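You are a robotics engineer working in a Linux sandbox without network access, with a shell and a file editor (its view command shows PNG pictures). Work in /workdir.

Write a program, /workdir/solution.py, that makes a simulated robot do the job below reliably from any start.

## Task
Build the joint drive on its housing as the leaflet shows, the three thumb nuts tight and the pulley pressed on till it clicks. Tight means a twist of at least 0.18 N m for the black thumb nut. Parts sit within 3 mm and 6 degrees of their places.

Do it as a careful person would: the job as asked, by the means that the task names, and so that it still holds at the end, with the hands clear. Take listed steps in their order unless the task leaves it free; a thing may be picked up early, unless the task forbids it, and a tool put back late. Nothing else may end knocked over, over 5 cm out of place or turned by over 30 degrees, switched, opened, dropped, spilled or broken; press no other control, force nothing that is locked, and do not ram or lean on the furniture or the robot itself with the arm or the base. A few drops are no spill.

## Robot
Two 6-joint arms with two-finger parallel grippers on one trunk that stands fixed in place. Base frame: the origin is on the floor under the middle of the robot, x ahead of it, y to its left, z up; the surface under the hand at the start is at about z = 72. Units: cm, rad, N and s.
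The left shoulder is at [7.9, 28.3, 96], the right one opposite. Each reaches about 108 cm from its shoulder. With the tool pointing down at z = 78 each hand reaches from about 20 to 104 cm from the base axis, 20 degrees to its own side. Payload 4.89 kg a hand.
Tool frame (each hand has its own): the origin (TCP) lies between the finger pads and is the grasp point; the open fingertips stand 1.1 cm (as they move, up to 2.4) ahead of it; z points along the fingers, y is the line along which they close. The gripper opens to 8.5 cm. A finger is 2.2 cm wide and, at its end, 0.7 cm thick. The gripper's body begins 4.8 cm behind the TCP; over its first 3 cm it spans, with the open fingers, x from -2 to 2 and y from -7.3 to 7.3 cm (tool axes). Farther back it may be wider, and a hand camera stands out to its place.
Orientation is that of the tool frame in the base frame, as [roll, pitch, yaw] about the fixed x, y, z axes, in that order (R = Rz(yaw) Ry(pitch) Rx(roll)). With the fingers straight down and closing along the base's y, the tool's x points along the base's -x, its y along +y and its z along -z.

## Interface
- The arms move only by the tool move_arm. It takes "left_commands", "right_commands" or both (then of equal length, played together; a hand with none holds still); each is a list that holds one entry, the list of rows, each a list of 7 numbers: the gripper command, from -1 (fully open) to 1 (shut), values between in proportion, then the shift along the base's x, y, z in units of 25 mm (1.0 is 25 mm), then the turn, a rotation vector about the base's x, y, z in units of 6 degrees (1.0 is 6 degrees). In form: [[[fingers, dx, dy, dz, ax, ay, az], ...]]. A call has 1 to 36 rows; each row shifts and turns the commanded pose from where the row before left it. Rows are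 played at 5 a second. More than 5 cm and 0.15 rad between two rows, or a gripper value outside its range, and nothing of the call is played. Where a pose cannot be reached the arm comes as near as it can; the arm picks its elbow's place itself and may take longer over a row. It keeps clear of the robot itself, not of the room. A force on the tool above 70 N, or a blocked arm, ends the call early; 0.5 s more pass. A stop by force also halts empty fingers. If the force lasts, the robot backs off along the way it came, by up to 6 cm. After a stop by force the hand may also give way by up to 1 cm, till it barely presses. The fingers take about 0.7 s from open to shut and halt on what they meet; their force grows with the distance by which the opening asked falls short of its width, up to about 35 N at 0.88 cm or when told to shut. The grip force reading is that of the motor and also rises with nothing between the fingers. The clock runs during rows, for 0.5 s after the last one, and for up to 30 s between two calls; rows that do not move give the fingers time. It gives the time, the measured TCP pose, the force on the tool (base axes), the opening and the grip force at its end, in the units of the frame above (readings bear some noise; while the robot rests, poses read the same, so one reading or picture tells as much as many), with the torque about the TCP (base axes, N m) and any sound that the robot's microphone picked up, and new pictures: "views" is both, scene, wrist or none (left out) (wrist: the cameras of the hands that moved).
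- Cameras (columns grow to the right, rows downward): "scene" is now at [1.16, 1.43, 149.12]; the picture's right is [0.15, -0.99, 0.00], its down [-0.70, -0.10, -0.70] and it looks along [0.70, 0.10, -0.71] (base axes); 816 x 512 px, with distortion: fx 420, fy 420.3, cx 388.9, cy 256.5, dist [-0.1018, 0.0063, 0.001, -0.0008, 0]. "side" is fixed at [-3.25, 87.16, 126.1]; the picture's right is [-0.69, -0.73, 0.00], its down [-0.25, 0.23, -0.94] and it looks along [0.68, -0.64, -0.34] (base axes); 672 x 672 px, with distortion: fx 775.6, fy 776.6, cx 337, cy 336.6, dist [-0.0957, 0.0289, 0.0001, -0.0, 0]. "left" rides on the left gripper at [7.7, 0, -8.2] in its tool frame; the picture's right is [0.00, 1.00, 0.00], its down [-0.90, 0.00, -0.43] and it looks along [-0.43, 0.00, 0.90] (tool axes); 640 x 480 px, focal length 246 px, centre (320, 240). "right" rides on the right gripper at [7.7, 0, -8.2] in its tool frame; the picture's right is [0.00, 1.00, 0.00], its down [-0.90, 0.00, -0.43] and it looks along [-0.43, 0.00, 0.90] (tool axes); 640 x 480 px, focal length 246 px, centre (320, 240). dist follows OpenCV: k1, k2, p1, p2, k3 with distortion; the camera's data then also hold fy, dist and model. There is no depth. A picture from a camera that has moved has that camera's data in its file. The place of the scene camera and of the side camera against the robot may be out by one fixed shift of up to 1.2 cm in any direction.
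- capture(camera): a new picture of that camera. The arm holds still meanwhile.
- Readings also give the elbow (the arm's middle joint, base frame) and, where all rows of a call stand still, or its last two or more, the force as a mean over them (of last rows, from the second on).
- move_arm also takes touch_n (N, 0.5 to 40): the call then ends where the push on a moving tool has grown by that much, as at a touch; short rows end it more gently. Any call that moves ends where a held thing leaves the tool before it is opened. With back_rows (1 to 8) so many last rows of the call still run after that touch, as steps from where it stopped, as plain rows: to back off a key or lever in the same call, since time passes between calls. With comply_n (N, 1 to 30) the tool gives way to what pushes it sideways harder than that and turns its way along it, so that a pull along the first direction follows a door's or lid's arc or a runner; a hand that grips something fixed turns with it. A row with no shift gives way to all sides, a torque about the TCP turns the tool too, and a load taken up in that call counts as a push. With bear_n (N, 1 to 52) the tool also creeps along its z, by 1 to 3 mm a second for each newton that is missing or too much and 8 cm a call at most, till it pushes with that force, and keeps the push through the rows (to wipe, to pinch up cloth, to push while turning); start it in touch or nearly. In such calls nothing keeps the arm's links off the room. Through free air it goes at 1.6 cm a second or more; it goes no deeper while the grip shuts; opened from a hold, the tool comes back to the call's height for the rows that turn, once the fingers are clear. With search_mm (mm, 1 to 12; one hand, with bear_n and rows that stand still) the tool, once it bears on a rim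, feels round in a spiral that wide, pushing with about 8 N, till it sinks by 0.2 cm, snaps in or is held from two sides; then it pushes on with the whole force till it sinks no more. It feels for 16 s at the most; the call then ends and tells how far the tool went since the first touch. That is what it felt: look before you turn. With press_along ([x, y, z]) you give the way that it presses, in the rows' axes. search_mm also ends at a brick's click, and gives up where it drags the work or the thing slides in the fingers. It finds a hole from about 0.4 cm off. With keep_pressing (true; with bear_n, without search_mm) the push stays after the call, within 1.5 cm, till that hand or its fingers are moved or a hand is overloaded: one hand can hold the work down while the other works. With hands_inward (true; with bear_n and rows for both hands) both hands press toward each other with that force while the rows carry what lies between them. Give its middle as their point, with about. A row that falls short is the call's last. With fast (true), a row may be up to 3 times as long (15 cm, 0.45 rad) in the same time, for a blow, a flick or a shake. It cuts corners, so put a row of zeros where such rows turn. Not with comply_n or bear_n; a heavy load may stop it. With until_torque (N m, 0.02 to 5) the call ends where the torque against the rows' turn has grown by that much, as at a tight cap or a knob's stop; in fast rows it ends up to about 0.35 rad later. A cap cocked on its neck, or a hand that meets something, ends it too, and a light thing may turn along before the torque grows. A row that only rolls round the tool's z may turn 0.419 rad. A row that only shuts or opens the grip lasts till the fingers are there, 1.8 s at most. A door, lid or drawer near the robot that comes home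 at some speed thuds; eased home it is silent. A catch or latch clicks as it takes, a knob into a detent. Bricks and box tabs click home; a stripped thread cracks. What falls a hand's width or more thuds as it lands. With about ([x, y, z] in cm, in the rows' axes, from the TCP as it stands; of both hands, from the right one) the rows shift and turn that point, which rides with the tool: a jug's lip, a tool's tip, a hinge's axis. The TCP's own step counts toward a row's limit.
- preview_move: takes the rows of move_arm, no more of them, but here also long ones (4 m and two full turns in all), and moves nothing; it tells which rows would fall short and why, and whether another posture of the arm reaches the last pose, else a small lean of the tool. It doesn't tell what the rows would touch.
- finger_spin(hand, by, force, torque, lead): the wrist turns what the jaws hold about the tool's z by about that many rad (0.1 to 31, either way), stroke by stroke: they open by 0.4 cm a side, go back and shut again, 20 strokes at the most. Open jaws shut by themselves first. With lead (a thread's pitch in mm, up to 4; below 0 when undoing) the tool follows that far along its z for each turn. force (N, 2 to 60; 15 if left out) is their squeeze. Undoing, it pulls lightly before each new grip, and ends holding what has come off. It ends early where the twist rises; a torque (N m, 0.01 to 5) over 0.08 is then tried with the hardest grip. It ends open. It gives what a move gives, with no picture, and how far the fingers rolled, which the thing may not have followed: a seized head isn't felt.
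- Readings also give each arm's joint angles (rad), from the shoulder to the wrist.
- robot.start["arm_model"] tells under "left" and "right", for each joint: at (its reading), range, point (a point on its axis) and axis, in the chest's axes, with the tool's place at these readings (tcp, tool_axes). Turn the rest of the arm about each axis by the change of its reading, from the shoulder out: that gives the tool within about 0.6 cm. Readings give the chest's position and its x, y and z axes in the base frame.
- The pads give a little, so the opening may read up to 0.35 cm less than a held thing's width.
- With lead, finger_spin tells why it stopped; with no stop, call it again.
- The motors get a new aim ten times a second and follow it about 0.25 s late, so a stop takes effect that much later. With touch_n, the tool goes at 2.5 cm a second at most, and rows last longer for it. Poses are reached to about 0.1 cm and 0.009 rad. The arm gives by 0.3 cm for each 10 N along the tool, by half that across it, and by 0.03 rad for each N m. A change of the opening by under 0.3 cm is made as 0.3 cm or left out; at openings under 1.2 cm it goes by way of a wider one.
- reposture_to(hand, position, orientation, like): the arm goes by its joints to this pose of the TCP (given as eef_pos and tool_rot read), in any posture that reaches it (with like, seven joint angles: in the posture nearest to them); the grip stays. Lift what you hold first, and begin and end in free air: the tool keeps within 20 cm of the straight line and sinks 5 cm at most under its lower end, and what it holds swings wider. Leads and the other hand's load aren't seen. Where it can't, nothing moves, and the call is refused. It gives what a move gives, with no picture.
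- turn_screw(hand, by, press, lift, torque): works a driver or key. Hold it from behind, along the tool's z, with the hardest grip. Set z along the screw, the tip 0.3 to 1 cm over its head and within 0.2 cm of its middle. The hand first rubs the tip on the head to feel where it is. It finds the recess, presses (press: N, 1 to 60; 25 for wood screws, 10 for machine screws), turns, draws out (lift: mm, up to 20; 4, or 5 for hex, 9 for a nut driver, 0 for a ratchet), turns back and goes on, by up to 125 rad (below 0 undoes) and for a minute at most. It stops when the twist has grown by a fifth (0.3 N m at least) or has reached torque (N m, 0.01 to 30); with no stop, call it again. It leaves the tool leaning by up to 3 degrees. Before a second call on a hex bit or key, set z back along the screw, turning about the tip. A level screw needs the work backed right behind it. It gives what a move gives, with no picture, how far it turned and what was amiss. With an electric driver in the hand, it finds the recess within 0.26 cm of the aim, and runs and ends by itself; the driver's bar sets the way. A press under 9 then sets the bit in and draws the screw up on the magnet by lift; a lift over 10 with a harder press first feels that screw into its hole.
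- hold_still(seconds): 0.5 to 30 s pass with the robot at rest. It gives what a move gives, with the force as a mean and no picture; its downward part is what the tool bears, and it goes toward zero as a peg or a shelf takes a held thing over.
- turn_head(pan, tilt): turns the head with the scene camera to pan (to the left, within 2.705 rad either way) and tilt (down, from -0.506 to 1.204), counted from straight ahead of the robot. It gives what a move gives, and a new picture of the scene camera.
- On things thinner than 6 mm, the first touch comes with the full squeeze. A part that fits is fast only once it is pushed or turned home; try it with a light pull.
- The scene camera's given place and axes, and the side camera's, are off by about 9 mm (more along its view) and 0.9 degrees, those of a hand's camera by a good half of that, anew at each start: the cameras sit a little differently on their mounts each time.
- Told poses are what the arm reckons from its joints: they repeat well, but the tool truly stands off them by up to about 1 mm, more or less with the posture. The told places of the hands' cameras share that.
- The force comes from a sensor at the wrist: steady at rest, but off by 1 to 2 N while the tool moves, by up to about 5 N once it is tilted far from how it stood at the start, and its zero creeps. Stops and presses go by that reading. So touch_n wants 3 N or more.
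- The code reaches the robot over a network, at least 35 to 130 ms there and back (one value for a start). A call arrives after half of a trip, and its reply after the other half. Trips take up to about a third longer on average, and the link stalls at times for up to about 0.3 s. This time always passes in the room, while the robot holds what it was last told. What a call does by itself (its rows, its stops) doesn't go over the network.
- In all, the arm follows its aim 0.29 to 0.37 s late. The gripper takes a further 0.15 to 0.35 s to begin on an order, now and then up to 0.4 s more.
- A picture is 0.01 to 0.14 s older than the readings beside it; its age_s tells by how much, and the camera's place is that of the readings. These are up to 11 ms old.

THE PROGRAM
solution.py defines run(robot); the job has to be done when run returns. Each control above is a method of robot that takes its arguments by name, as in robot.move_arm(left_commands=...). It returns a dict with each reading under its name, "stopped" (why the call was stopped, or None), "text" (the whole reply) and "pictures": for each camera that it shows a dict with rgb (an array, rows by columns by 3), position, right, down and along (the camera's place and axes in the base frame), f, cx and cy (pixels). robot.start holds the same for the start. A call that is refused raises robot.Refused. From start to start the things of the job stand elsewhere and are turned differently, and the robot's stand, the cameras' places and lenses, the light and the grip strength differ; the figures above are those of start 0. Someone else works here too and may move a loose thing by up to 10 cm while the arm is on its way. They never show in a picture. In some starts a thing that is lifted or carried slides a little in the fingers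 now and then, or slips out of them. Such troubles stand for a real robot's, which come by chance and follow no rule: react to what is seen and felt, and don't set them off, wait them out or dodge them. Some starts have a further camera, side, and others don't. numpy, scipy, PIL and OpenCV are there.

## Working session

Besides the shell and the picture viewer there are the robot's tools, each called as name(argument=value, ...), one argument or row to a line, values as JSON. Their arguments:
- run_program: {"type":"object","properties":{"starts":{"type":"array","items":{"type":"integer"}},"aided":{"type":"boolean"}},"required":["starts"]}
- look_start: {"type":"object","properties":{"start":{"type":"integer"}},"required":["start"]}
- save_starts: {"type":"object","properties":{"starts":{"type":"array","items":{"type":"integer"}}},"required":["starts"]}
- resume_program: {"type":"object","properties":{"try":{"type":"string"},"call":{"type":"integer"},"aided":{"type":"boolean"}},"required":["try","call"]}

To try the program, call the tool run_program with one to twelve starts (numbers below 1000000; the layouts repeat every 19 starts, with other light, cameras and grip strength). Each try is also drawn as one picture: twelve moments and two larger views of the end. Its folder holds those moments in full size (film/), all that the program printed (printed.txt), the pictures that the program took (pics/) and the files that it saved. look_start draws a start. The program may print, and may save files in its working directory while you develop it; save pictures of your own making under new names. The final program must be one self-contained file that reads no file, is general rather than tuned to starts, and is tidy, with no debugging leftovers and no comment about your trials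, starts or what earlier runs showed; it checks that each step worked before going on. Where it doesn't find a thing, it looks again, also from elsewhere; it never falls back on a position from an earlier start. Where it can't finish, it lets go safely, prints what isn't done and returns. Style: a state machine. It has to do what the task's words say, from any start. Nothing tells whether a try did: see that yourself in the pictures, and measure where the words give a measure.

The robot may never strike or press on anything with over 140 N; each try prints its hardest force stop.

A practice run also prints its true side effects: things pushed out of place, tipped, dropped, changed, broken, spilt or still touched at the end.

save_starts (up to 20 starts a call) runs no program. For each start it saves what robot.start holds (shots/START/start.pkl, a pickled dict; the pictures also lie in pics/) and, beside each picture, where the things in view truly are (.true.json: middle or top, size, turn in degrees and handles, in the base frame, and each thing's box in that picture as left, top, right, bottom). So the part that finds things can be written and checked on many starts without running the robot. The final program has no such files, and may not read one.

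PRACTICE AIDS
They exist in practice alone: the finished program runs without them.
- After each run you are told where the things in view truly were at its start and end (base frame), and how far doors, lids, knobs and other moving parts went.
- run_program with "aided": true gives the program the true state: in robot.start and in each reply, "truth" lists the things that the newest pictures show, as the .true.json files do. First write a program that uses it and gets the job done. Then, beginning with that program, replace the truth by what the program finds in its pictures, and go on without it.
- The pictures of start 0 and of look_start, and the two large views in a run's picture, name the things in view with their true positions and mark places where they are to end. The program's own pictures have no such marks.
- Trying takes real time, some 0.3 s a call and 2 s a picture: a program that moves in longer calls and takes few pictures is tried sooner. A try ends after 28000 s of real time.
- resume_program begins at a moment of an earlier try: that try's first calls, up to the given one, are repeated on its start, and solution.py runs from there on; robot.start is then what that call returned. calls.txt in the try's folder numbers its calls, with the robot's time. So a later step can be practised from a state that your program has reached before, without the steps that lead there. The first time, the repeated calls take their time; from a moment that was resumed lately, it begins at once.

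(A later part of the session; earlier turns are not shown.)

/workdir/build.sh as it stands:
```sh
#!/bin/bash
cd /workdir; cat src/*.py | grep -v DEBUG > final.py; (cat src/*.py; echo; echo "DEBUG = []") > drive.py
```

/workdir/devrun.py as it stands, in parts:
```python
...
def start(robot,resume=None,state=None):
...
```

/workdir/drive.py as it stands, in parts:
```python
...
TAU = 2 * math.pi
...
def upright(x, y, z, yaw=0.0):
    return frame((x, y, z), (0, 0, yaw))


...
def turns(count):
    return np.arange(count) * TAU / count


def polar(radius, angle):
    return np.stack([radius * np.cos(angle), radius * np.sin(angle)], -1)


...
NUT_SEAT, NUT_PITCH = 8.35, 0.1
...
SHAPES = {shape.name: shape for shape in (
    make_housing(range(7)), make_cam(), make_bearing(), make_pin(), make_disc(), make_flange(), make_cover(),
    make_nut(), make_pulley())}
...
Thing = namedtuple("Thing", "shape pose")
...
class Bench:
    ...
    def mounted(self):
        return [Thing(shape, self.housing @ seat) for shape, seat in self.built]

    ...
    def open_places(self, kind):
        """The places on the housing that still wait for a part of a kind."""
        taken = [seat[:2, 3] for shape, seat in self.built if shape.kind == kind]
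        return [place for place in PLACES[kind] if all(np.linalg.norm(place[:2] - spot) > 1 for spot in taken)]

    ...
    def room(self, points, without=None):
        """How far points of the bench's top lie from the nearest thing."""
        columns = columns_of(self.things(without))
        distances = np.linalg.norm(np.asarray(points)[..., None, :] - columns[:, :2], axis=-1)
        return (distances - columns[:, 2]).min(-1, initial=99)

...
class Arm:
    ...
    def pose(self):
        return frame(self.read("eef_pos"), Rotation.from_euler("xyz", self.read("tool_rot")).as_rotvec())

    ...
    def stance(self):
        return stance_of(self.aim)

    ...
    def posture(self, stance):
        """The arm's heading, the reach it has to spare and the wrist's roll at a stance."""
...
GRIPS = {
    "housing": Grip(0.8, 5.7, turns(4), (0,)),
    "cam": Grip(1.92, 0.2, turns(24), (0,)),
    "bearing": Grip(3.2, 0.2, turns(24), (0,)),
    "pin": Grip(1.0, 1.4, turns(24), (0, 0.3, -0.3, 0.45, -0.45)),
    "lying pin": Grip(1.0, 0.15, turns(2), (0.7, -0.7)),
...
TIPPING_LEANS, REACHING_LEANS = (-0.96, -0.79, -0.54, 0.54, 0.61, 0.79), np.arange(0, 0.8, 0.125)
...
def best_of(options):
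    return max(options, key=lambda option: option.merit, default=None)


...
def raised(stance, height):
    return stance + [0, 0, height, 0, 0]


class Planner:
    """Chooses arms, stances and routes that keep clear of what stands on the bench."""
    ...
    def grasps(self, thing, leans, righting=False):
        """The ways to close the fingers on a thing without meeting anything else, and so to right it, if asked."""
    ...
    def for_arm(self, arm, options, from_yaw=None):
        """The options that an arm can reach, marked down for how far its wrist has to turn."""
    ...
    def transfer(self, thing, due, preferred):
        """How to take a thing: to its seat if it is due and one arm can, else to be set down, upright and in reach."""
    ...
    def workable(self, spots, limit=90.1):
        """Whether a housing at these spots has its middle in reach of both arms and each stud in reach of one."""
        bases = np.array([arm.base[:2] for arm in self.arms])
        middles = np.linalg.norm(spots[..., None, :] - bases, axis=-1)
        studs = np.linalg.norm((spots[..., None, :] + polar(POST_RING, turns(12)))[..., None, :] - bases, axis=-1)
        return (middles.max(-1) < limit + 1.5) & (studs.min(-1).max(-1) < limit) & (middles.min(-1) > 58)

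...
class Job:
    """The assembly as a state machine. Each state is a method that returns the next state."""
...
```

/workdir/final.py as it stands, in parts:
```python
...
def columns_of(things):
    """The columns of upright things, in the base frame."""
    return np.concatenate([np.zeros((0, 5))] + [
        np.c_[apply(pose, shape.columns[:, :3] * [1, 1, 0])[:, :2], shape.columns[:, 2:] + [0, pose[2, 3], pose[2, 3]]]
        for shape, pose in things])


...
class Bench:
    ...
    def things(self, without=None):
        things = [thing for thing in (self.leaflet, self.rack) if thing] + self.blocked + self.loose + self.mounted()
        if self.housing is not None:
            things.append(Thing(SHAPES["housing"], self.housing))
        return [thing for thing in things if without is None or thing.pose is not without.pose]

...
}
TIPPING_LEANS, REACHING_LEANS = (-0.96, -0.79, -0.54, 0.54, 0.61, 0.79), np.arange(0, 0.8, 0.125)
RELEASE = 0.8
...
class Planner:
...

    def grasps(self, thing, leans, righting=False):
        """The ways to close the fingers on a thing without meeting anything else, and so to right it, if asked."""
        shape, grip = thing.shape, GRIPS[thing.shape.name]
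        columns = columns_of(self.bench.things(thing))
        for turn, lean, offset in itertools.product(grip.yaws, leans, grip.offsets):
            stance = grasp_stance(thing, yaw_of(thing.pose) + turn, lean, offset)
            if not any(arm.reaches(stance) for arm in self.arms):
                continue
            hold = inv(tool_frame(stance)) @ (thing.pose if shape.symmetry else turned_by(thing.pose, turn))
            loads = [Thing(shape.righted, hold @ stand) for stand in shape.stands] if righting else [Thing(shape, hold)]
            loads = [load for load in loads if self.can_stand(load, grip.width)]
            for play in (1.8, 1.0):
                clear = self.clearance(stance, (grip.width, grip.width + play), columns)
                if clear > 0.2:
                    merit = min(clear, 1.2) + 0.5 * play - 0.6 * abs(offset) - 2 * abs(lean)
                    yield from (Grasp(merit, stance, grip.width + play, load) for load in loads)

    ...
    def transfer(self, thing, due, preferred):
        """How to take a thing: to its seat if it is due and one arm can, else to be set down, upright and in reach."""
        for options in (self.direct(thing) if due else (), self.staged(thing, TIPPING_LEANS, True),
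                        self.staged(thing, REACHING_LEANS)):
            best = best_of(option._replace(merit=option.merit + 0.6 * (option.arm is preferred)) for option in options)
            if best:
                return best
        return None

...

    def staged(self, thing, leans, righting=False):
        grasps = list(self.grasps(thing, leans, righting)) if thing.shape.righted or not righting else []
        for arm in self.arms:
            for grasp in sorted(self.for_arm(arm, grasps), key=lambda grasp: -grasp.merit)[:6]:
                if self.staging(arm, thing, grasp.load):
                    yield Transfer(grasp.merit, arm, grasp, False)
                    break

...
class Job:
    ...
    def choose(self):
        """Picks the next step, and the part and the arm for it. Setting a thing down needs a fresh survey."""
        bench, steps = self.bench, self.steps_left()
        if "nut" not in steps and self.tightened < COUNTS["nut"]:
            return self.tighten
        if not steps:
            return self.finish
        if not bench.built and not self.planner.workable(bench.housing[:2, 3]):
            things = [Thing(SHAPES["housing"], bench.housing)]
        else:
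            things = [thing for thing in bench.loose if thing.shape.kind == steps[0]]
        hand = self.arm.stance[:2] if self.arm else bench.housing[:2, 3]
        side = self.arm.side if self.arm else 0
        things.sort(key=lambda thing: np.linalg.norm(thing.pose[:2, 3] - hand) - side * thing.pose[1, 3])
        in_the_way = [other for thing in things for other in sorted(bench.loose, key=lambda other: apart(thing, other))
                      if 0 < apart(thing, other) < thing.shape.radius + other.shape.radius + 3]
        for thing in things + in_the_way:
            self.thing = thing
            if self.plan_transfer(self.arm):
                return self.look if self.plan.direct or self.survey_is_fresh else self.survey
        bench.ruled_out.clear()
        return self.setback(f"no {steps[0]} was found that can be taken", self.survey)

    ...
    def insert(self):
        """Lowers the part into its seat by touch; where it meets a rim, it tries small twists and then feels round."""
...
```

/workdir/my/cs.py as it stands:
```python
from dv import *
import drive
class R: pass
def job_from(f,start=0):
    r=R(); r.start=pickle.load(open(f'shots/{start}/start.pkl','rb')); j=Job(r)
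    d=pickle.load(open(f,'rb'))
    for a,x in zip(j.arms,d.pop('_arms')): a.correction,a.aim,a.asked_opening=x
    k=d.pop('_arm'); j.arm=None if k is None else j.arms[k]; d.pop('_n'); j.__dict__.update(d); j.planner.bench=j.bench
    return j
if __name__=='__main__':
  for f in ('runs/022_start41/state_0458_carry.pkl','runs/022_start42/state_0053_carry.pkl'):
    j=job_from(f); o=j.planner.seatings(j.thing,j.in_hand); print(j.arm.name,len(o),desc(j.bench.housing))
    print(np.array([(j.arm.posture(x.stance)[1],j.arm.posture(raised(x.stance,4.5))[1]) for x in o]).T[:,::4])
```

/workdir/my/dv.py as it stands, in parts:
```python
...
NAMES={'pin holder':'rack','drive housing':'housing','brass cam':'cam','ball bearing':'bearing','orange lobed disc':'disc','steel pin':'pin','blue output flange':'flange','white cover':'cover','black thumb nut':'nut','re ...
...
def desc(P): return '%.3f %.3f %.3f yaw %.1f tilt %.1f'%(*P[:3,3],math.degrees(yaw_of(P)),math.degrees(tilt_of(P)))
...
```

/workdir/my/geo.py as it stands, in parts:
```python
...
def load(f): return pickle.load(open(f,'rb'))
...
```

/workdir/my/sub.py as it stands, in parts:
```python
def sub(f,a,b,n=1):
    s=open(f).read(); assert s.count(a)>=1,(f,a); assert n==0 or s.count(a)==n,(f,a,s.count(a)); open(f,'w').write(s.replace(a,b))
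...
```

```bash
cd /workdir && ls runs/026_start76/*.pkl | tail -40; cat my/dv.py | head -40; cat my/st.py | head -40; ls runs/027_start1007/pics | sed -n 1,400p | grep png | tr '\n' ' '
```

```text
runs/026_start76/state_0067_carry.pkl
runs/026_start76/state_0074_choose.pkl
runs/026_start76/state_0081_set_down.pkl
runs/026_start76/state_0085_choose.pkl
runs/026_start76/state_0091_carry.pkl
runs/026_start76/state_0098_choose.pkl
runs/026_start76/state_0104_carry.pkl
runs/026_start76/state_0111_choose.pkl
runs/026_start76/state_0117_carry.pkl
runs/026_start76/state_0124_choose.pkl
runs/026_start76/state_0130_carry.pkl
runs/026_start76/state_0137_choose.pkl
runs/026_start76/state_0143_carry.pkl
runs/026_start76/state_0150_choose.pkl
runs/026_start76/state_0156_carry.pkl
runs/026_start76/state_0163_choose.pkl
runs/026_start76/state_0169_carry.pkl
runs/026_start76/state_0176_choose.pkl
runs/026_start76/state_0183_carry.pkl
runs/026_start76/state_0190_choose.pkl
runs/026_start76/state_0197_carry.pkl
runs/026_start76/state_0204_choose.pkl
runs/026_start76/state_0210_set_down.pkl
runs/026_start76/state_0214_choose.pkl
runs/026_start76/state_0220_carry.pkl
runs/026_start76/state_0252_choose.pkl
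runs/026_start76/state_0258_carry.pkl
runs/026_start76/state_0290_choose.pkl
runs/026_start76/state_0296_carry.pkl
runs/026_start76/state_0328_choose.pkl
runs/026_start76/state_0328_tighten.pkl
runs/026_start76/state_0354_choose.pkl
runs/026_start76/state_0354_tighten.pkl
runs/026_start76/state_0380_choose.pkl
runs/026_start76/state_0380_tighten.pkl
runs/026_start76/state_0406_choose.pkl
runs/026_start76/state_0412_set_down.pkl
runs/026_start76/state_0416_choose.pkl
runs/026_start76/state_0422_carry.pkl
runs/026_start76/state_0430_choose.pkl
import sys; sys.path.insert(0,'/workdir'); sys.path.insert(0,'/workdir/my')
from drive import *
from geo import load, sheet, gam
import time, glob, pickle, os
np.set_printoptions(precision=3,suppress=True,linewidth=200)
CAMERA_MOUNT = frame((7.68, 0, -8.22), (0, -0.4443, 0)) @ frame(turn=(0, 0, TAU / 4))
NAMES={'pin holder':'rack','drive housing':'housing','brass cam':'cam','ball bearing':'bearing','orange lobed disc':'disc','steel pin':'pin','blue output flange':'flange','white cover':'cover','black thumb nut':'nut','red pulley':'pulley','leaflet':'leaflet'}
def overlay(view,items,size=500,half=None,g=.75,centre=None):
    """items: list of (shape,pose,others)"""
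    E=[view.match(s,p,o,1.5)+(view.edges(s,p,o)[1],) for s,p,o in items]
    px=np.concatenate([e[4] for e in E]) if len(E) else np.zeros((0,2))
    if len(px)==0: px=np.array([[220,140],[420,340.]])
    c=(px.min(0)+px.max(0))/2 if centre is None else np.array(centre,float); half=half or max(np.ptp(px,axis=0).max()/2*1.15+6,18); k=size/2/half
    M=np.array([[k,0,size/2-k*c[0]],[0,k,size/2-k*c[1]]])
    im=gam(np.clip(cv2.warpAffine(view.rgb,M,(size,size),flags=cv2.INTER_CUBIC),0,255),g).copy()
    for pts,f,n,w,p in E:
        for a,b,ww in zip(p,f,w):
            ok=ww>.4 and np.linalg.norm(a-b)<.9
            cv2.circle(im,tuple(np.round((M@[*a,1])*16).astype(int)),20,(0,255,0) if ok else (255,0,255),-1,cv2.LINE_AA,4)
    return im
def label(im,t):
    im=im.copy(); cv2.putText(im,t,(3,14),0,.45,(0,0,0),3); cv2.putText(im,t,(3,14),0,.45,(255,255,0),1); return im
def desc(P): return '%.3f %.3f %.3f yaw %.1f tilt %.1f'%(*P[:3,3],math.degrees(yaw_of(P)),math.degrees(tilt_of(P)))
def loadview(f,correction=None):
    d=load(f); T=d['told']; rgb=cv2.imdecode(d['png'],1)
    v=View(dict(rgb=rgb,f=d['f'],cx=d['c'][0],cy=d['c'][1],position=T[:3,3],right=T[:3,0],down=T[:3,1],along=T[:3,2]),inv(d['tool'])@T if 'tool' in d else CAMERA_MOUNT,d['opening'],d['correction'] if correction is None else correction); v.meta=d; v.rgb=rgb.astype(np.float32); v.file=f
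    return v
from dv import *
import drive
from PIL import Image
def views(run,lo,hi):
    fs=[f for f in sorted(glob.glob(f'runs/{run}/*_survey_*.vw')) if lo<=int(os.path.basename(f)[:4])<=hi]
    cor={}
    for f in sorted(glob.glob(f'runs/{run}/*_look_*.vw')):
        d=load(f); cor[d['arm']]=d['correction']
        if len(cor)==2: break
    V=[loadview(f,cor.get(load(f)['arm'])) for f in fs]
    last=load(sorted(glob.glob(f'runs/{run}/*_look_*.vw'))[0]); b=Bench(); m=V[0].meta if V[0].meta['H'] is not None else last
    b.level=m['level']; b.housing=m['H']; b.built=[(SHAPES[n],p) for n,p in (m['built'] if m is not last else [])]
    return b,V
if __name__=='__main__':
  HUES['steel']=lambda light,red,blue:(blue>0.13)&(light>0.25)
  out=[]
  for run,lo,hi in (('022_start40',128,144),('022_start40',174,190),('022_start38',0,20),('022_start43',0,20)):
    b,V=views(run,lo,hi); b.recognise(V); ch=b.chart(V); ch.hide_hue('teal')
    for t in b.things(b.rack):
        if t.shape.name!='lying pin' and (t.shape.name!='pin' or run[-2:]=='40'): ch.hide(t,1.3 if t is b.leaflet else .35)
    m=ch.mean('steel',.7,.3)*(b.inset(ch.cells)>1); o=ch.mean('odd',.5,.3)*(b.inset(ch.cells)>1)
    out.append(np.hstack([m[::-1,::-1][70:],o[::-1,::-1][70:]]))
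  Image.fromarray((np.vstack(out)*255).astype(np.uint8)).save('my/st.png')
000_left.png 000_right.png 000_scene.png 000_side.png 002_left.png 004_left.png 007_left.png 009_left.png 013_right.png 016_right.png 018_right.png 021_right.png 024_right.png 026_right.png 029_right.png 031_right.png 035_left.png 038_left.png 041_left.png 043_left.png 046_left.png 051_left.png 053_left.png 060_left.png 064_right.png 069_right.png 071_right.png 077_right.png 080_right.png 085_right.png 087_right.png 093_right.png 096_right.png 098_right.png 100_right.png 103_right.png 106_left.png 109_left.png 111_left.png 113_left.png 116_left.png 120_left.png 123_left.png 128_left.png 131_left.png 135_left.png 137_left.png 143_left.png 146_left.png 150_left.png 152_left.png 158_left.png 160_left.png 165_left.png 167_left.png 173_left.png 175_left.png 179_left.png 181_left.png 187_left.png 189_left.png 191_left.png 194_left.png 196_left.png 199_right.png 201_right.png 204_right.png 206_right.png 209_left.png 214_left.png 222_left.png 226_left.png 228_left.png 233_left.png 236_left.png 240_left.png 242_left.png 247_left.png 251_right.png 255_right.png 257_right.png 263_right.png 266_left.png 268_left.png 271_left.png 273_left.png 275_left.png 278_right.png 280_right.png 282_right.png 284_right.png 288_left.png 292_left.png 294_left.png 299_left.png 302_left.png 304_left.png 306_left.png 308_left.png 311_right.png 313_right.png 315_right.png 317_right.png 320_right.png 324_right.png 326_right.png 358_right.png 362_left.png 366_left.png 368_left.png 400_left.png 402_left.png 404_left.png 406_left.png 408_left.png 411_right.png 413_right.png 416_right.png 418_right.png 420_right.png 422_right.png 424_right.png 426_right.png 429_left.png 431_left.png 433_left.png 435_left.png 437_left.png 440_left.png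 442_left.png 444_left.png 447_right.png 449_right.png 451_right.png 453_right.png 455_right.png 457_right.png 459_right.png 461_right.png 465_left.png 467_left.png 469_left.png 471_left.png 473_left.png 475_left.png 477_left.png 479_left.png 482_right.png 484_right.png 486_right.png 488_right.png 490_right.png 493_right.png 495_right.png 497_right.png 500_left.png 502_left.png 504_left.png 506_left.png 508_left.png 510_left.png 512_left.png 514_left.png 517_right.png 519_right.png 522_right.png 524_right.png 526_right.png 528_right.png 530_right.png 532_right.png 535_left.png 537_left.png 539_left.png 541_left.png 
```

View /workdir/runs/027_start1007/pics/539_left.png

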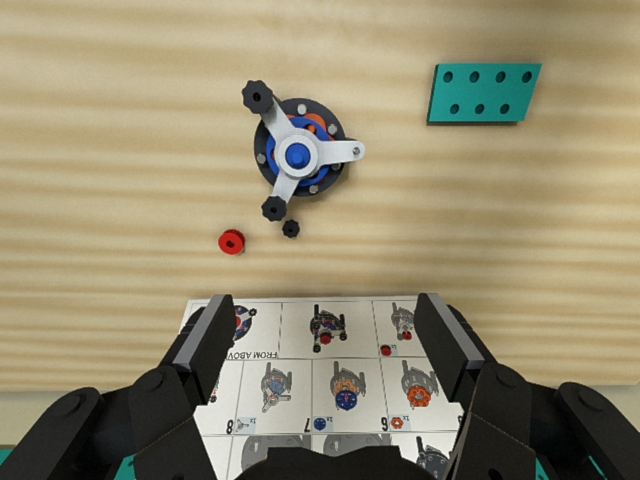

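```bash
cd /workdir && cat > my/t20.py <<'EOF'
from cs import *
j=job_from('runs/026_start76/state_0290_choose.pkl')
b=j.bench
print(desc(b.housing)); print([(t.shape.name,t.pose[:2,3].round(1)) for t in b.loose]); print([(t.shape.name,t.pose[:3,3].round(1)) for t in b.mounted() if t.shape.kind=='nut'])
print([a.base for a in j.arms], j.arms[0].span)
print(b.leaflet.shape.columns[:3])
import json
for s in (1007,):
    r=pickle.load(open('shots/0/start.pkl','rb')); print(r['chest position'])
d=json.load(open('runs/027_start1007/pics/539_left.json')); print(d)
EOF
python3 my/t20.py; ls shots
```

```text
80.868 8.611 72.038 yaw 122.0 tilt 0.0
[('pulley', array([94.3, -2.2])), ('nut', array([ 76.6, -17.1]))]
[('nut', array([85.9,  5.9, 80.5])), ('nut', array([76. ,  5.6, 80.5]))]
[array([ 5.99, 41.99, 96.  ]), array([  5.99, -42.01,  96.  ])] 81.6965950327767
[[106.8  -11.4    1.2    0.     3.3 ]
 [108.3  -11.4    1.2    0.     6.75]
 [109.8  -11.4    1.2    0.    10.2 ]]
[-0.01, -0.01, 96.0]
{'position': [78.37, 11.01, 106.22], 'right': [0.0015, 1.0, -0.0005], 'down': [0.9025, -0.0011, 0.4307], 'along': [0.4307, -0.0011, -0.9025], 'f': 245.9, 'cx': 320.0, 'cy': 240.0, 'age_s': 0.048}
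0
1
10
11
12
13
14
15
16
17
18
2
3
4
5
6
7
8
9
```

save_starts(
  starts=[1007],
)

```text
shots/1007: start.pkl, pics/000_scene.true.json, pics/000_right.true.json, pics/000_left.true.json, pics/000_side.true.json
```

```bash
cd /workdir && cat > my/t20.py <<'EOF'
from cs import *
j=job_from('runs/026_start76/state_0290_choose.pkl',1007)
b=j.bench; P=j.planner
print([a.base for a in j.arms], j.arms[0].span)
for nutyaw in np.radians(np.arange(0,45,7.5)):
    b.loose=[t for t in b.loose if t.shape.name=='pulley']+[Thing(SHAPES['nut'],upright(92.0,6.8,b.level,nutyaw))]
    t=b.loose[-1]
    g=list(P.grasps(t,REACHING_LEANS))
    print(round(math.degrees(nutyaw)),len(g),[len(list(P.for_arm(a,g))) for a in j.arms], P.transfer(t,True,None) is not None)
    for x in g[::2]: print('   ',np.degrees(x.stance[3:]).round(),[ (round(a.posture(x.stance)[1],2),round(a.posture(raised(x.stance,4.5))[1],2)) for a in j.arms])
EOF
python3 my/t20.py
```

```text
[array([ 6.  , 42.  , 95.98]), array([  6.  , -42.  ,  95.98])] 81.70778525662577Traceback (most recent call last):
  File "/workdir/my/t20.py", line 8, in <module>
    g=list(P.grasps(t,REACHING_LEANS))
  File "/workdir/drive.py", line 1158, in grasps
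    columns = columns_of(self.bench.things(thing))
                         ~~~~~~~~~~~~~~~~~^^^^^^^
  File "/workdir/drive.py", line 747, in things
    things = [thing for thing in (self.leaflet, self.rack) if thing] + self.blocked + self.loose + self.mounted()
                                                                       ^^^^^^^^^^^^
AttributeError: 'Bench' object has no attribute 'blocked'
```

```bash
cd /workdir && sed -i 's/j.planner.bench=j.bench/j.planner.bench=j.bench; j.bench.__dict__.setdefault("blocked",[])/' my/cs.py && python3 my/t20.py
```

```text
[array([ 6.  , 42.  , 95.98]), array([  6.  , -42.  ,  95.98])] 81.70778525662577
0 0 [0, 0] False
7 0 [0, 0] False
15 11 [10, 1] True
    [83. 43.] [(np.float64(-6.58), np.float64(-6.67)), (np.float64(2.6), np.float64(2.81))]
    [262.  14.] [(np.float64(1.09), np.float64(0.81)), (np.float64(-10.34), np.float64(-10.66))]
    [262.  21.] [(np.float64(1.65), np.float64(1.41)), (np.float64(-12.43), np.float64(-12.74))]
    [262.  29.] [(np.float64(2.1), np.float64(1.93)), (np.float64(-14.64), np.float64(-14.92))]
    [262.  36.] [(np.float64(2.41), np.float64(2.32)), (np.float64(-16.87), np.float64(-17.11))]
    [262.  43.] [(np.float64(2.57), np.float64(2.57)), (np.float64(-19.13), np.float64(-19.32))]
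22 10 [8, 2] True
    [90. 43.] [(np.float64(-8.91), np.float64(-9.05)), (np.float64(0.85), np.float64(0.99))]
    [270.  21.] [(np.float64(2.82), np.float64(2.61)), (np.float64(-11.38), np.float64(-11.67))]
    [270.  29.] [(np.float64(3.66), np.float64(3.53)), (np.float64(-13.23), np.float64(-13.49))]
    [270.  36.] [(np.float64(4.34), np.float64(4.3)), (np.float64(-15.12), np.float64(-15.33))]
    [270.  43.] [(np.float64(4.84), np.float64(4.91)), (np.float64(-17.04), np.float64(-17.21))]
30 2 [2, 0] True
    [278.  43.] [(np.float64(6.87), np.float64(7.02)), (np.float64(-14.8), np.float64(-14.93))]
38 0 [0, 0] False
```

```bash
cd /workdir && cat > my/t21.py <<'EOF'
from dv import *
import json
for s in range(19):
    T={}
    for f in glob.glob(f'shots/{s}/pics/*.true.json'):
        d=json.load(open(f))
        L=d if isinstance(d,list) else d.get('things',d)
        for t in L:
            c=t.get('centre') or t.get('middle') or t.get('top')
            T[(t['name'],round(c[0]),round(c[1]))]=(t['name'],np.array(c),t)
    H=[v for v in T.values() if v[0]=='drive housing']
    h=H[0][1]
    parts=[(NAMES.get(n,n),c) for n,c,_ in T.values() if NAMES.get(n,n) not in('housing','leaflet','rack')]
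    parts.sort(key=lambda p:np.linalg.norm(p[1][:2]-h[:2]))
    print(s,h[:2].round(1),' '.join(f'{n}:{np.linalg.norm(c[:2]-h[:2]):.1f}({c[0]:.0f},{c[1]:.0f})' for n,c in parts[:4]),'| maxx',max((round(c[0],1),n) for n,c in parts))
EOF
python3 my/t21.py
```

```text
0 [80.3  8.4] nut:11.8(92,7) pin:14.1(94,13) pin:14.9(90,20) cam:15.3(93,17) | maxx (np.float64(97.7), 'pin')
1 [76.9 -1.6] pin:11.3(74,-12) pin:13.3(89,-8) pin:13.5(65,-7) pin:15.1(90,5) | maxx (np.float64(90.4), 'pin')
2 [ 74.6 -10.5] nut:12.1(70,-22) nut:14.8(85,-21) pin:15.3(80,4) bearing:17.8(65,4) | maxx (np.float64(90.1), 'flange')
3 [70.1 -7.2] nut:11.8(70,-19) pin:12.5(71,5) pin:16.8(81,5) pin:18.3(88,-7) | maxx (np.float64(105.3), 'flange')
4 [81.7  5.5] cam:10.5(78,16) nut:12.6(84,18) pin:13.6(74,17) flange:15.5(78,-10) | maxx (np.float64(97.1), 'nut')
5 [74.9 10. ] pin:9.9(70,19) pin:10.1(76,0) pin:11.2(65,16) bearing:13.8(81,-2) | maxx (np.float64(90.3), 'disc')
6 [ 82.6 -15.3] nut:14.8(68,-18) nut:16.5(71,-27) pin:20.5(83,5) pin:21.1(77,5) | maxx (np.float64(94.0), 'disc')
7 [76.7  4.3] nut:9.7(86,4) pin:10.5(74,14) pin:11.7(70,14) flange:14.8(62,1) | maxx (np.float64(95.6), 'nut')
8 [94.1  7.2] pin:11.1(90,17) nut:12.0(84,14) nut:12.3(88,-4) bearing:13.3(81,7) | maxx (np.float64(96.2), 'flange')
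9 [76.1  7.8] pin:11.6(65,6) pin:12.7(88,12) pin:13.6(73,21) nut:13.8(81,-5) | maxx (np.float64(98.0), 'pin')
10 [64.9 -6.1] pin:11.4(69,-17) pin:12.2(77,-8) pin:12.9(76,1) pin:21.3(86,-6) | maxx (np.float64(98.5), 'disc')
11 [71.5 16.8] nut:11.3(82,13) pin:12.0(60,13) pin:12.7(81,8) pin:13.0(70,30) | maxx (np.float64(85.8), 'cam')
12 [82.3  5.3] pin:10.8(81,16) pin:11.3(71,5) pin:13.7(73,15) pin:14.8(82,-10) | maxx (np.float64(91.9), 'disc')
13 [77.9  7.6] pin:9.2(87,9) nut:10.6(76,18) disc:12.9(78,-5) pin:13.9(65,12) | maxx (np.float64(91.0), 'pin')
14 [82.4 -1.2] pin:10.5(72,0) pin:11.1(74,-9) nut:12.3(79,-13) pin:14.2(87,-15) | maxx (np.float64(97.8), 'disc')
15 [73.6 -4.7] pin:11.6(85,-2) pin:12.1(70,7) nut:12.9(70,-17) pin:13.3(84,3) | maxx (np.float64(88.8), 'nut')
16 [80.8 -1.4] pin:10.7(71,-5) nut:13.7(84,-15) pin:13.9(72,10) pin:13.9(79,-15) | maxx (np.float64(91.1), 'cover')
17 [77.1  5.8] pin:10.7(78,16) flange:13.5(82,-7) nut:15.0(84,19) nut:15.7(67,-6) | maxx (np.float64(91.7), 'bearing')
18 [79.9  5. ] pin:8.6(80,14) pin:10.7(90,2) pin:12.1(69,11) disc:14.5(81,-9) | maxx (np.float64(95.7), 'bearing')
```

```bash
cd /workdir && nproc && cat > my/t22.py <<'EOF'
from cs import *
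import drive, multiprocessing as mp
j=job_from('runs/026_start76/state_0290_choose.pkl',1007)
b=j.bench; P=j.planner
full=list(b.built)
order=['cam','bearing','pin','disc','flange','cover','nut','pulley']
def built_for(kind):
    k=order.index(kind)
    L=[(s,p) for s,p in full if order.index(s.kind)<k or (s.kind==kind=='nut')]
    if kind=='pulley': 
        b.built=L; L=L+[(SHAPES['nut'],upright(*b.open_places('nut')[0][:2],NUT_SEAT))]
    return L
def trial(a):
    kind,seed,mode=a
    r=np.random.default_rng(seed)
    while True:
        h=np.array([r.uniform(66,84),r.uniform(-15,15)])
        if P.workable(h): break
    b.housing=upright(*h,b.level,r.uniform(0,TAU)); b.built=built_for(kind); b.rack=None
    shape=SHAPES[kind]; b.loose=[]
    while True:
        p=h+polar(r.uniform(7,16),r.uniform(0,TAU))
        if p[0]<98 and b.room(p)>shape.radius+1.0: break
    t=Thing(shape,upright(*p,b.level,r.uniform(0,TAU))); b.loose=[t]
    if mode==1: b.built=[]
    ok=any(next(P.for_arm(arm,list(P.grasps(t,REACHING_LEANS))),None) for arm in j.arms)
    return ok,h,p
if __name__=='__main__':
    with mp.Pool(8) as pool:
        for kind in sys.argv[1:]:
            R=pool.map(trial,[(kind,s,0) for s in range(300)])
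            bad=[s for s,x in enumerate(R) if not x[0]]
            R1=pool.map(trial,[(kind,s,1) for s in bad])
            print(kind,len(bad),'of',len(R),'; with bare housing',sum(not x[0] for x in R1))
            print('   ',' '.join(f'({R[s][2][0]:.0f},{R[s][2][1]:.0f})d{np.linalg.norm(R[s][2]-R[s][1]):.1f}' for s in bad[:40]))
EOF
time OMP_NUM_THREADS=1 python3 my/t22.py nut pulley pin cover flange disc
```

```text
2
nut 1 of 300 ; with bare housing 0
    (90,2)d9.6
pulley 1 of 300 ; with bare housing 0
    (87,6)d7.9
pin 0 of 300 ; with bare housing 0
    
cover 0 of 300 ; with bare housing 0
    
flange 0 of 300 ; with bare housing 0
    
disc 0 of 300 ; with bare housing 0
    
real	3m11.489s
user	6m10.300s
sys	0m8.712s
```

```bash
cd /workdir && cat > my/t23.py <<'EOF'
from t22 import *
def trial2(a):
    kind,seed,mode=a
    r=np.random.default_rng(seed)
    while True:
        h=np.array([r.uniform(78,84),r.uniform(-10,10)])
        if P.workable(h): break
    b.housing=upright(*h,b.level,r.uniform(0,TAU)); b.built=built_for(kind); b.rack=None
    shape=SHAPES[kind]; b.loose=[]
    while True:
        p=h+polar(r.uniform(7,13),r.uniform(-.7,.7))
        if p[0]<98 and b.room(p)>shape.radius+1.0: break
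    t=Thing(shape,upright(*p,b.level,r.uniform(0,TAU))); b.loose=[t]
    g0=GRIPS[kind]
    if mode==1: b.built=built_for('cover')+[full[11]]
    if mode==2: GRIPS[kind]=g0._replace(yaws=turns(24)+TAU/16)
    if mode==3: GRIPS[kind]=g0._replace(yaws=turns(24)+TAU/16,offsets=(0,.5,-.5))
    gs=list(P.grasps(t,REACHING_LEANS))
    GRIPS[kind]=g0
    ok=any(next(P.for_arm(arm,gs),None) for arm in j.arms)
    return ok,h,p
if __name__=='__main__':
    print([s.name for s,_ in full])
    with mp.Pool(2) as pool:
        for kind,n in (('nut',300),('pulley',120)):
            R=pool.map(trial2,[(kind,s,0) for s in range(n)])
            bad=[s for s,x in enumerate(R) if not x[0]]
            print(kind,len(bad),'of',len(R),[sum(not x[0] for x in pool.map(trial2,[(kind,s,m) for s in bad])) for m in (1,2,3)])
            print('   ',' '.join(f'({R[s][2][0]:.0f},{R[s][2][1]:.0f})d{np.linalg.norm(R[s][2]-R[s][1]):.1f}' for s in bad[:40]))
EOF
sed -i 's/full\[11\]/next(x for x in full if x[0].kind=="cover")/' my/t23.py; time OMP_NUM_THREADS=1 python3 my/t23.py
```

```text
['cam', 'bearing', 'pin', 'pin', 'pin', 'pin', 'pin', 'pin', 'pin', 'disc', 'flange', 'cover', 'nut', 'nut']
nut 36 of 300 [19, 19, 9]
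    (90,6)d8.4 (87,-5)d8.8 (89,2)d8.5 (91,10)d9.0 (91,4)d11.2 (91,7)d8.4 (90,-4)d9.2 (89,-6)d8.8 (91,-5)d9.6 (87,4)d8.8 (88,4)d7.5 (90,8)d9.0 (93,-5)d11.2 (90,3)d9.9 (89,10)d8.3 (90,3)d10.9 (86,-12)d7.4 (89,1)d9.2 (89,6)d8.6 (88,-3)d8.7 (88,-2)d9.3 (92,9)d10.1 (91,-5)d10.3 (88,-9)d7.6 (88,-2)d7.7 (91,-4)d9.2 (87,-5)d7.6 (87,6)d8.9 (91,-1)d9.9 (90,-8)d7.4 (88,4)d8.1 (90,3)d8.5 (89,-5)d9.4 (88,-6)d8.7 (88,-5)d7.8 (86,-9)d8.8
pulley 10 of 120 [4, 8, 3]
    (90,6)d8.4 (91,6)d9.1 (89,2)d8.5 (88,0)d9.4 (91,7)d8.4 (90,-4)d9.2 (91,5)d9.9 (89,6)d9.5 (91,6)d10.4 (87,-3)d8.2
real	1m0.327s
user	1m37.926s
sys	0m14.424s
```

View /workdir/runs/027_start1010/film.png

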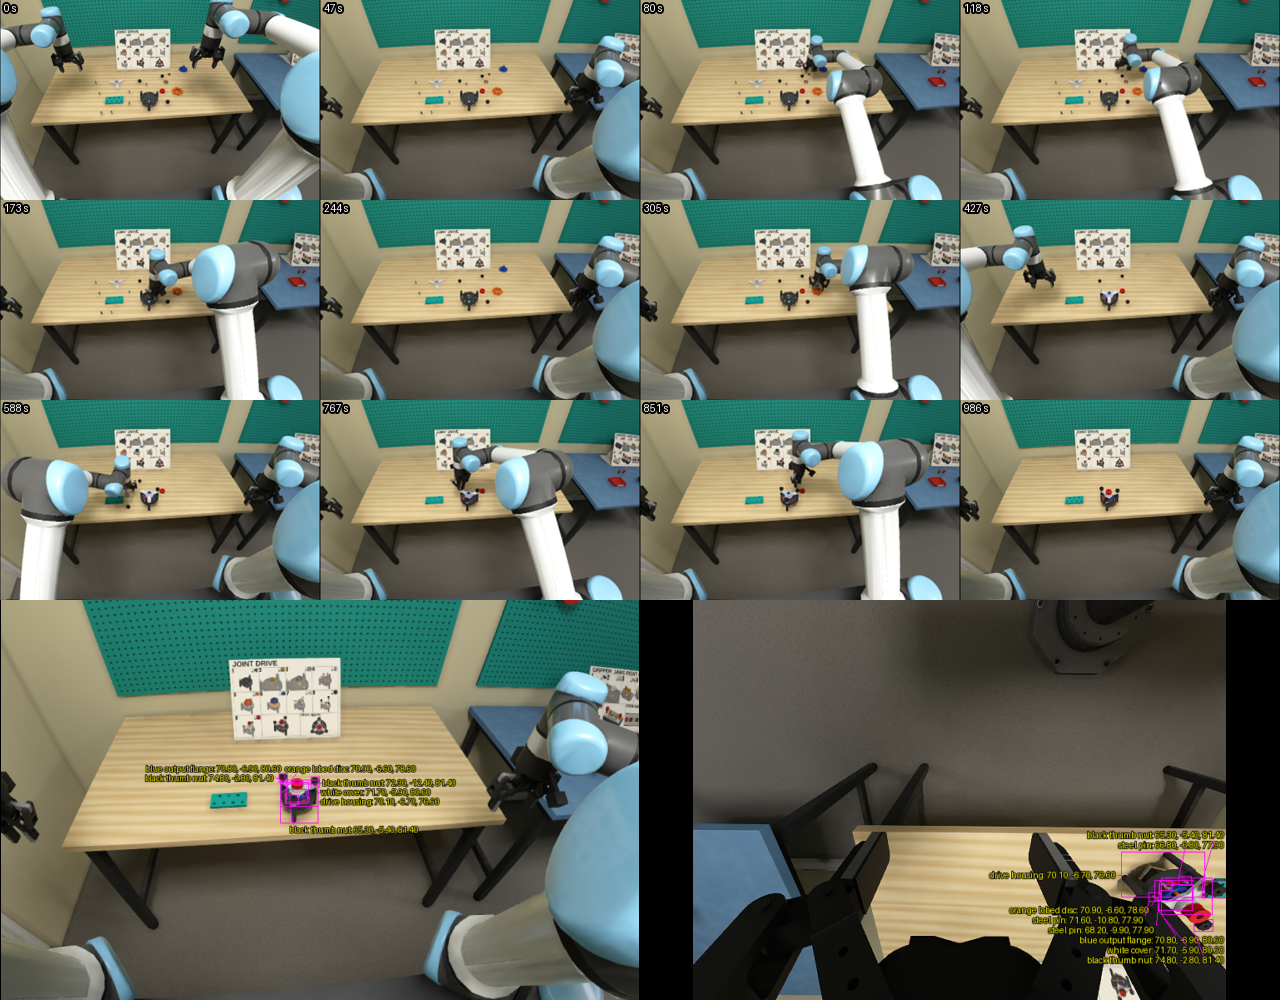

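```bash
cd /workdir && cat my/sub.py && cat > my/e30.py <<'EOF'
import sys; sys.path.insert(0,'/workdir/my')
from sub import *
sub(P,'''TIPPING_LEANS, REACHING_LEANS =''','''# A round thing in a tight spot may be taken at any yaw and off its middle, if it is only to be set down elsewhere.
ROUGH_GRIPS = {**GRIPS, **{name: GRIPS[name]._replace(yaws=turns(32), offsets=(0, 0.4, -0.4))
                           for name in ("cam", "bearing", "flange", "cover", "nut", "pulley")}}
TIPPING_LEANS, REACHING_LEANS =''')
sub(P,'''    def grasps(self, thing, leans, righting=False):''','''    def grasps(self, thing, leans, righting=False, grips=GRIPS):''')
sub(P,'''        shape, grip = thing.shape, GRIPS[thing.shape.name]
        columns = columns_of(self.bench.things(thing))
        for turn, lean''','''        shape, grip = thing.shape, grips[thing.shape.name]
        columns = columns_of(self.bench.things(thing))
        for turn, lean''')
sub(P,'''                        self.staged(thing, REACHING_LEANS)):''','''                        self.staged(thing, REACHING_LEANS), self.staged(thing, REACHING_LEANS, grips=ROUGH_GRIPS)):''')
sub(P,'''    def staged(self, thing, leans, righting=False):
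        grasps = list(self.grasps(thing, leans, righting)) if''','''    def staged(self, thing, leans, righting=False, grips=GRIPS):
        grasps = list(self.grasps(thing, leans, righting, grips)) if''')
sub(J,'''        things.sort(key=lambda thing: np.linalg.norm(thing.pose[:2, 3] - hand) - side * thing.pose[1, 3])
''','''        things.sort(key=lambda thing: np.linalg.norm(thing.pose[:2, 3] - hand) - side * thing.pose[1, 3])
        if steps[0] == "nut":
            # Each mounted nut makes it harder to get at what stands beside the drive.
            things.sort(key=lambda thing: np.linalg.norm(thing.pose[:2, 3] - bench.housing[:2, 3]))
''')
EOF
python3 my/e30.py && ./build.sh && python3 my/lint.py final.py | grep -E "undefined|long|unused (glob|meth|attr)|shadow" | grep -vE " (shape|kind|hole)$"; cat > my/t20.py <<'EOF'
from cs import *
j=job_from('runs/026_start76/state_0290_choose.pkl',1007)
b=j.bench; P=j.planner
for nutyaw in np.radians(np.arange(0,45,7.5)):
    b.loose=[t for t in b.loose if t.shape.name=='pulley']+[Thing(SHAPES['nut'],upright(92.0,6.8,b.level,nutyaw))]
    t=b.loose[-1]; t0=time.time(); x=P.transfer(t,True,None)
    print(round(math.degrees(nutyaw)),x and (x.arm.name,x.direct,x.grasp.stance.round(2),np.degrees(x.grasp.stance[3:]).round(),x.grasp.opening,round(x.grasp.merit,2)),round(time.time()-t0,1))
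EOF
python3 my/t20.py
```

```text
def sub(f,a,b,n=1):
    s=open(f).read(); assert s.count(a)>=1,(f,a); assert n==0 or s.count(a)==n,(f,a,s.count(a)); open(f,'w').write(s.replace(a,b))
def between(f,a,b,new):
    s=open(f).read(); i=s.index(a); j=s.index(b,i) if b else len(s); open(f,'w').write(s[:i]+new+s[j:])
J='src/60_job.py'; B='src/35_bench.py'; P='src/50_plan.py'; A='src/40_arm.py'; S='src/20_shapes.py'; V='src/30_vision.py'
shadow .Shape.__init__ name
shadow .Toppled.__init__ name
shadow .Bench.recognise.genexpr name
shadow .Arm.__init__ name
shadow .Job.look name
shadow .Job.set_down name
unused globals {'run'}
0 ('left', False, array([92.06,  7.09, 75.47,  4.52,  0.38]), array([259.,  21.]), 4.2, np.float64(1.08)) 1.1
7 ('left', False, array([92.25,  6.61, 75.42,  5.63,  0.12]), array([322.,   7.]), 4.2, np.float64(1.1)) 0.9
15 ('left', False, array([92.04,  7.1 , 75.47,  4.58,  0.38]), array([262.,  21.]), 4.2, np.float64(1.04)) 0.1
22 ('left', False, array([92.  ,  7.1 , 75.47,  4.71,  0.38]), array([270.,  21.]), 4.2, np.float64(0.87)) 0.1
30 ('left', False, array([91.87,  7.8 , 75.3 ,  4.84,  0.75]), array([278.,  43.]), 4.2, np.float64(-0.06)) 0.1
38 ('left', False, array([92.04,  7.1 , 75.47,  4.58,  0.38]), array([262.,  21.]), 4.2, np.float64(1.04)) 1.0
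```

```bash
cd /workdir && cat devrun.py && sed -n 335,365p runs/027_start1007/calls.txt
```

```text
"""Development harness: logs every call, keeps the views and the states."""
import pickle, time, sys, math, traceback, numpy as np, cv2
import drive
from drive import *
np.set_printoptions(precision=2,suppress=True,linewidth=220)
LOG=None; MAXCALLS=850; MAXREAL=5400
def log(*a): print(*a,file=LOG,flush=True)
def desc(P): return '%.2f %.2f %.2f y%.1f'%(*P[:3,3],math.degrees(yaw_of(P)))
class Logged:
    def __init__(s,robot):
        s.r=robot; s.start=robot.start; s.Refused=robot.Refused; s.n=0; s.truth=robot.start.get('truth'); s.last=robot.start; s.pic=None; s.t0=time.time()
    def __getattr__(s,name):
        def f(**k):
            if s.n>MAXCALLS or time.time()-s.t0>MAXREAL: raise RuntimeError('dev limit')
            o=getattr(s.r,name)(**k); s.n+=1
            if o.get('truth'): s.truth=o['truth']
            if name=='capture': s.pic=o['pictures'][k['camera']]
            elif 't' in o:
                s.last=o
                h=k.get('hand') or ('left' if 'left_commands' in k else 'right')
                extra=[l for l in o['text'].split('\n') if not l.startswith(('left_','right_','chest','head','t:','left joints','right joints'))]
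                opts={a:b for a,b in k.items() if not a.endswith('_commands') and a!='hand'}
                rows=k.get(h+'_commands')
                log(f"  #{s.n} t{o['t']} {h[0]} n{len(rows[0]) if rows else ''} {opts or ''}",o[h+'_eef_pos'],'yaw %.1f'%((np.degrees(o[h+'_tool_rot'][2])+360)%360-180),'F',o[h+'_contact_force'],'T',o[h+'_ft_torque'][2],'w',o[h+'_opening'],' | '.join(e.replace("the force on the tool changed by as much as was asked; the commanded pose now lies on the row's line, as far along as the tool got",'TOUCH') for e in extra))
            return o
        return f
class Debug(list):
    def append(s,e): log('    >',e[0],np.asarray(e[1]),desc(e[2]),'%.2f'%e[3])
def start(robot,resume=None,state=None):
    global LOG
    LOG=open('log.txt','w'); R=Logged(robot); drive.DEBUG=Debug(); job=Job(R); cur=['start']
    look=Arm.look
    def mylook(arm):
        v=look(arm); ok,png=cv2.imencode('.jpg' if False else '.png',R.pic['rgb'].astype(np.uint8)); name=job.thing.shape.name.replace(' ','') if job.thing else 'none'
        f=f'{R.n:04d}_{cur[0]}_{name}.vw'
        pickle.dump(dict(png=png,told=v.told,tool=v.tool,f=v.focal,c=v.centre,opening=v.opening,correction=arm.correction,arm=arm.name,pose=arm.pose,aim=arm.aim,truth=R.truth,in_hand=job.load and job.load.pose,H=job.bench.housing,level=job.bench.level,built=[(a.name,b) for a,b in job.bench.built],loose=[(a.name,b) for a,b in job.bench.loose]),open(f,'wb'))
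        log('   ',f,'tool-eef',(inv(arm.pose)@v.tool)[:3,3],'aim-eef',(arm.aim-arm.pose)[:3,3]); return v
    Arm.look=mylook
    def myprint(*a): log('PRINT',*a); 
    drive.print=myprint
    def wrapstate(name):
        fn=getattr(Job,name)
        def g(self):
            cur[0]=name; log(f'== {name} (after call {R.n}) real {time.time()-R.t0:.0f} at {time.strftime("%H:%M")}',job.thing.shape.name if job.thing else '')
            if name in('choose','survey','tighten','carry','set_down'):
                d={k:v for k,v in job.__dict__.items() if k not in('robot','views','planner','arms','arm','plan')}
                d['_arms']=[(a.correction,a.aim,a.asked_opening) for a in job.arms]; d['_arm']=job.arm and job.arms.index(job.arm); d['_n']=R.n
                pickle.dump(d,open(f'state_{R.n:04d}_{name}.pkl','wb'))
            return fn(self)
        setattr(Job,name,g)
    for name in STATES:
        if hasattr(Job,name): wrapstate(name)
    if resume:
        d=pickle.load(open(resume,'rb'))
        for a,x in zip(job.arms,d.pop('_arms')): a.correction,a.aim,a.asked_opening=x
        k=d.pop('_arm'); job.arm=None if k is None else job.arms[k]; R.n=d.pop('_n'); job.__dict__.update(d); job.planner.bench=job.bench
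        first=getattr(job,state or resume.rsplit('_',1)[1][:-4]); sv=job.survey; 
        def once():
            del job.survey; return first
        job.survey=once
    t0=time.time()
    try: job.run()
    except Exception: log(traceback.format_exc()); print(traceback.format_exc()[-900:])
    L=open('log.txt').read().split('\n'); P=[l[6:] for l in L if l.startswith('PRINT')]
    print('t',R.last['t'],'real %.0f'%(time.time()-t0),'calls',R.n,'|',' | '.join(p for p in P if 'mounted' not in p)[-900:])
STATES='survey calibrate recognise choose look pick set_down carry align insert spin press release tighten recover finish give_up inspect'.split()
335 643.0 s move_arm
336 646.7 s move_arm
337 648.1 s move_arm
338 651.8 s move_arm
339 653.3 s move_arm
340 657.0 s move_arm
341 658.3 s move_arm
342 662.4 s move_arm
343 663.6 s move_arm
344 667.3 s move_arm
345 668.6 s move_arm
346 672.3 s move_arm
347 673.4 s move_arm
348 677.1 s move_arm
349 678.6 s move_arm
350 680.5 s move_arm
351 681.7 s move_arm
352 683.4 s move_arm
353 683.5 s capture
354 688.1 s move_arm
355 688.2 s capture
356 690.9 s move_arm
357 691.0 s capture
358 693.5 s move_arm
359 693.6 s capture
360 696.3 s move_arm
361 696.3 s capture
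362 700.0 s move_arm
363 703.3 s move_arm
364 703.4 s capture
365 706.1 s move_arm
```

```bash
cd /workdir && cat > my/force_rough.py <<'EOF'
import sys; sys.path.insert(0,'/workdir')
import pickle, numpy as np, drive, devrun
from drive import *
def start(robot):
    key=np.array(robot.start['left_eef_pos'],float)
    same=lambda s: np.allclose(key,pickle.load(open(f'/workdir/shots/{s}/start.pkl','rb'))['left_eef_pos'],atol=.1)
    if same(1007):
        choose=Job.choose
        def late(self):
            b=self.bench; nuts=[t for t in b.loose if t.shape.kind=='nut']
            far=[t for t in nuts if t.pose[0,3]>90]
            tr=Planner.transfer
            if len(nuts)>1 and far: Planner.transfer=lambda s,t,d,p: None if t is far[0] else tr(s,t,d,p)
            try: return choose(self)
            finally: Planner.transfer=tr
        Job.choose=late
    else:
        off=0.4 if same(5) else -0.4
        G={n:g._replace(offsets=(off,),yaws=g.yaws[1::4] if n=='nut' else g.yaws) for n,g in ROUGH_GRIPS.items()}
        done=set(); tr=Planner.transfer; sd=Job.set_down
        def transfer(s,t,d,p):
            n=t.shape.name
            if n in ('cam','bearing','flange','cover','nut','pulley') and n not in done:
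                x=best_of(s.staged(t,(0.5,),grips=G))
                if x: return x
            return tr(s,t,d,p)
        def set_down(self):
            done.add(self.thing.shape.name); return sd(self)
        Planner.transfer=transfer; Job.set_down=set_down
    devrun.start(robot)
EOF
cat > solution.py <<'EOF'
import sys; sys.path.insert(0,'/workdir'); sys.path.insert(0,'/workdir/my')
import force_rough
def run(robot): force_rough.start(robot)
EOF
```

```text
(no output)
```

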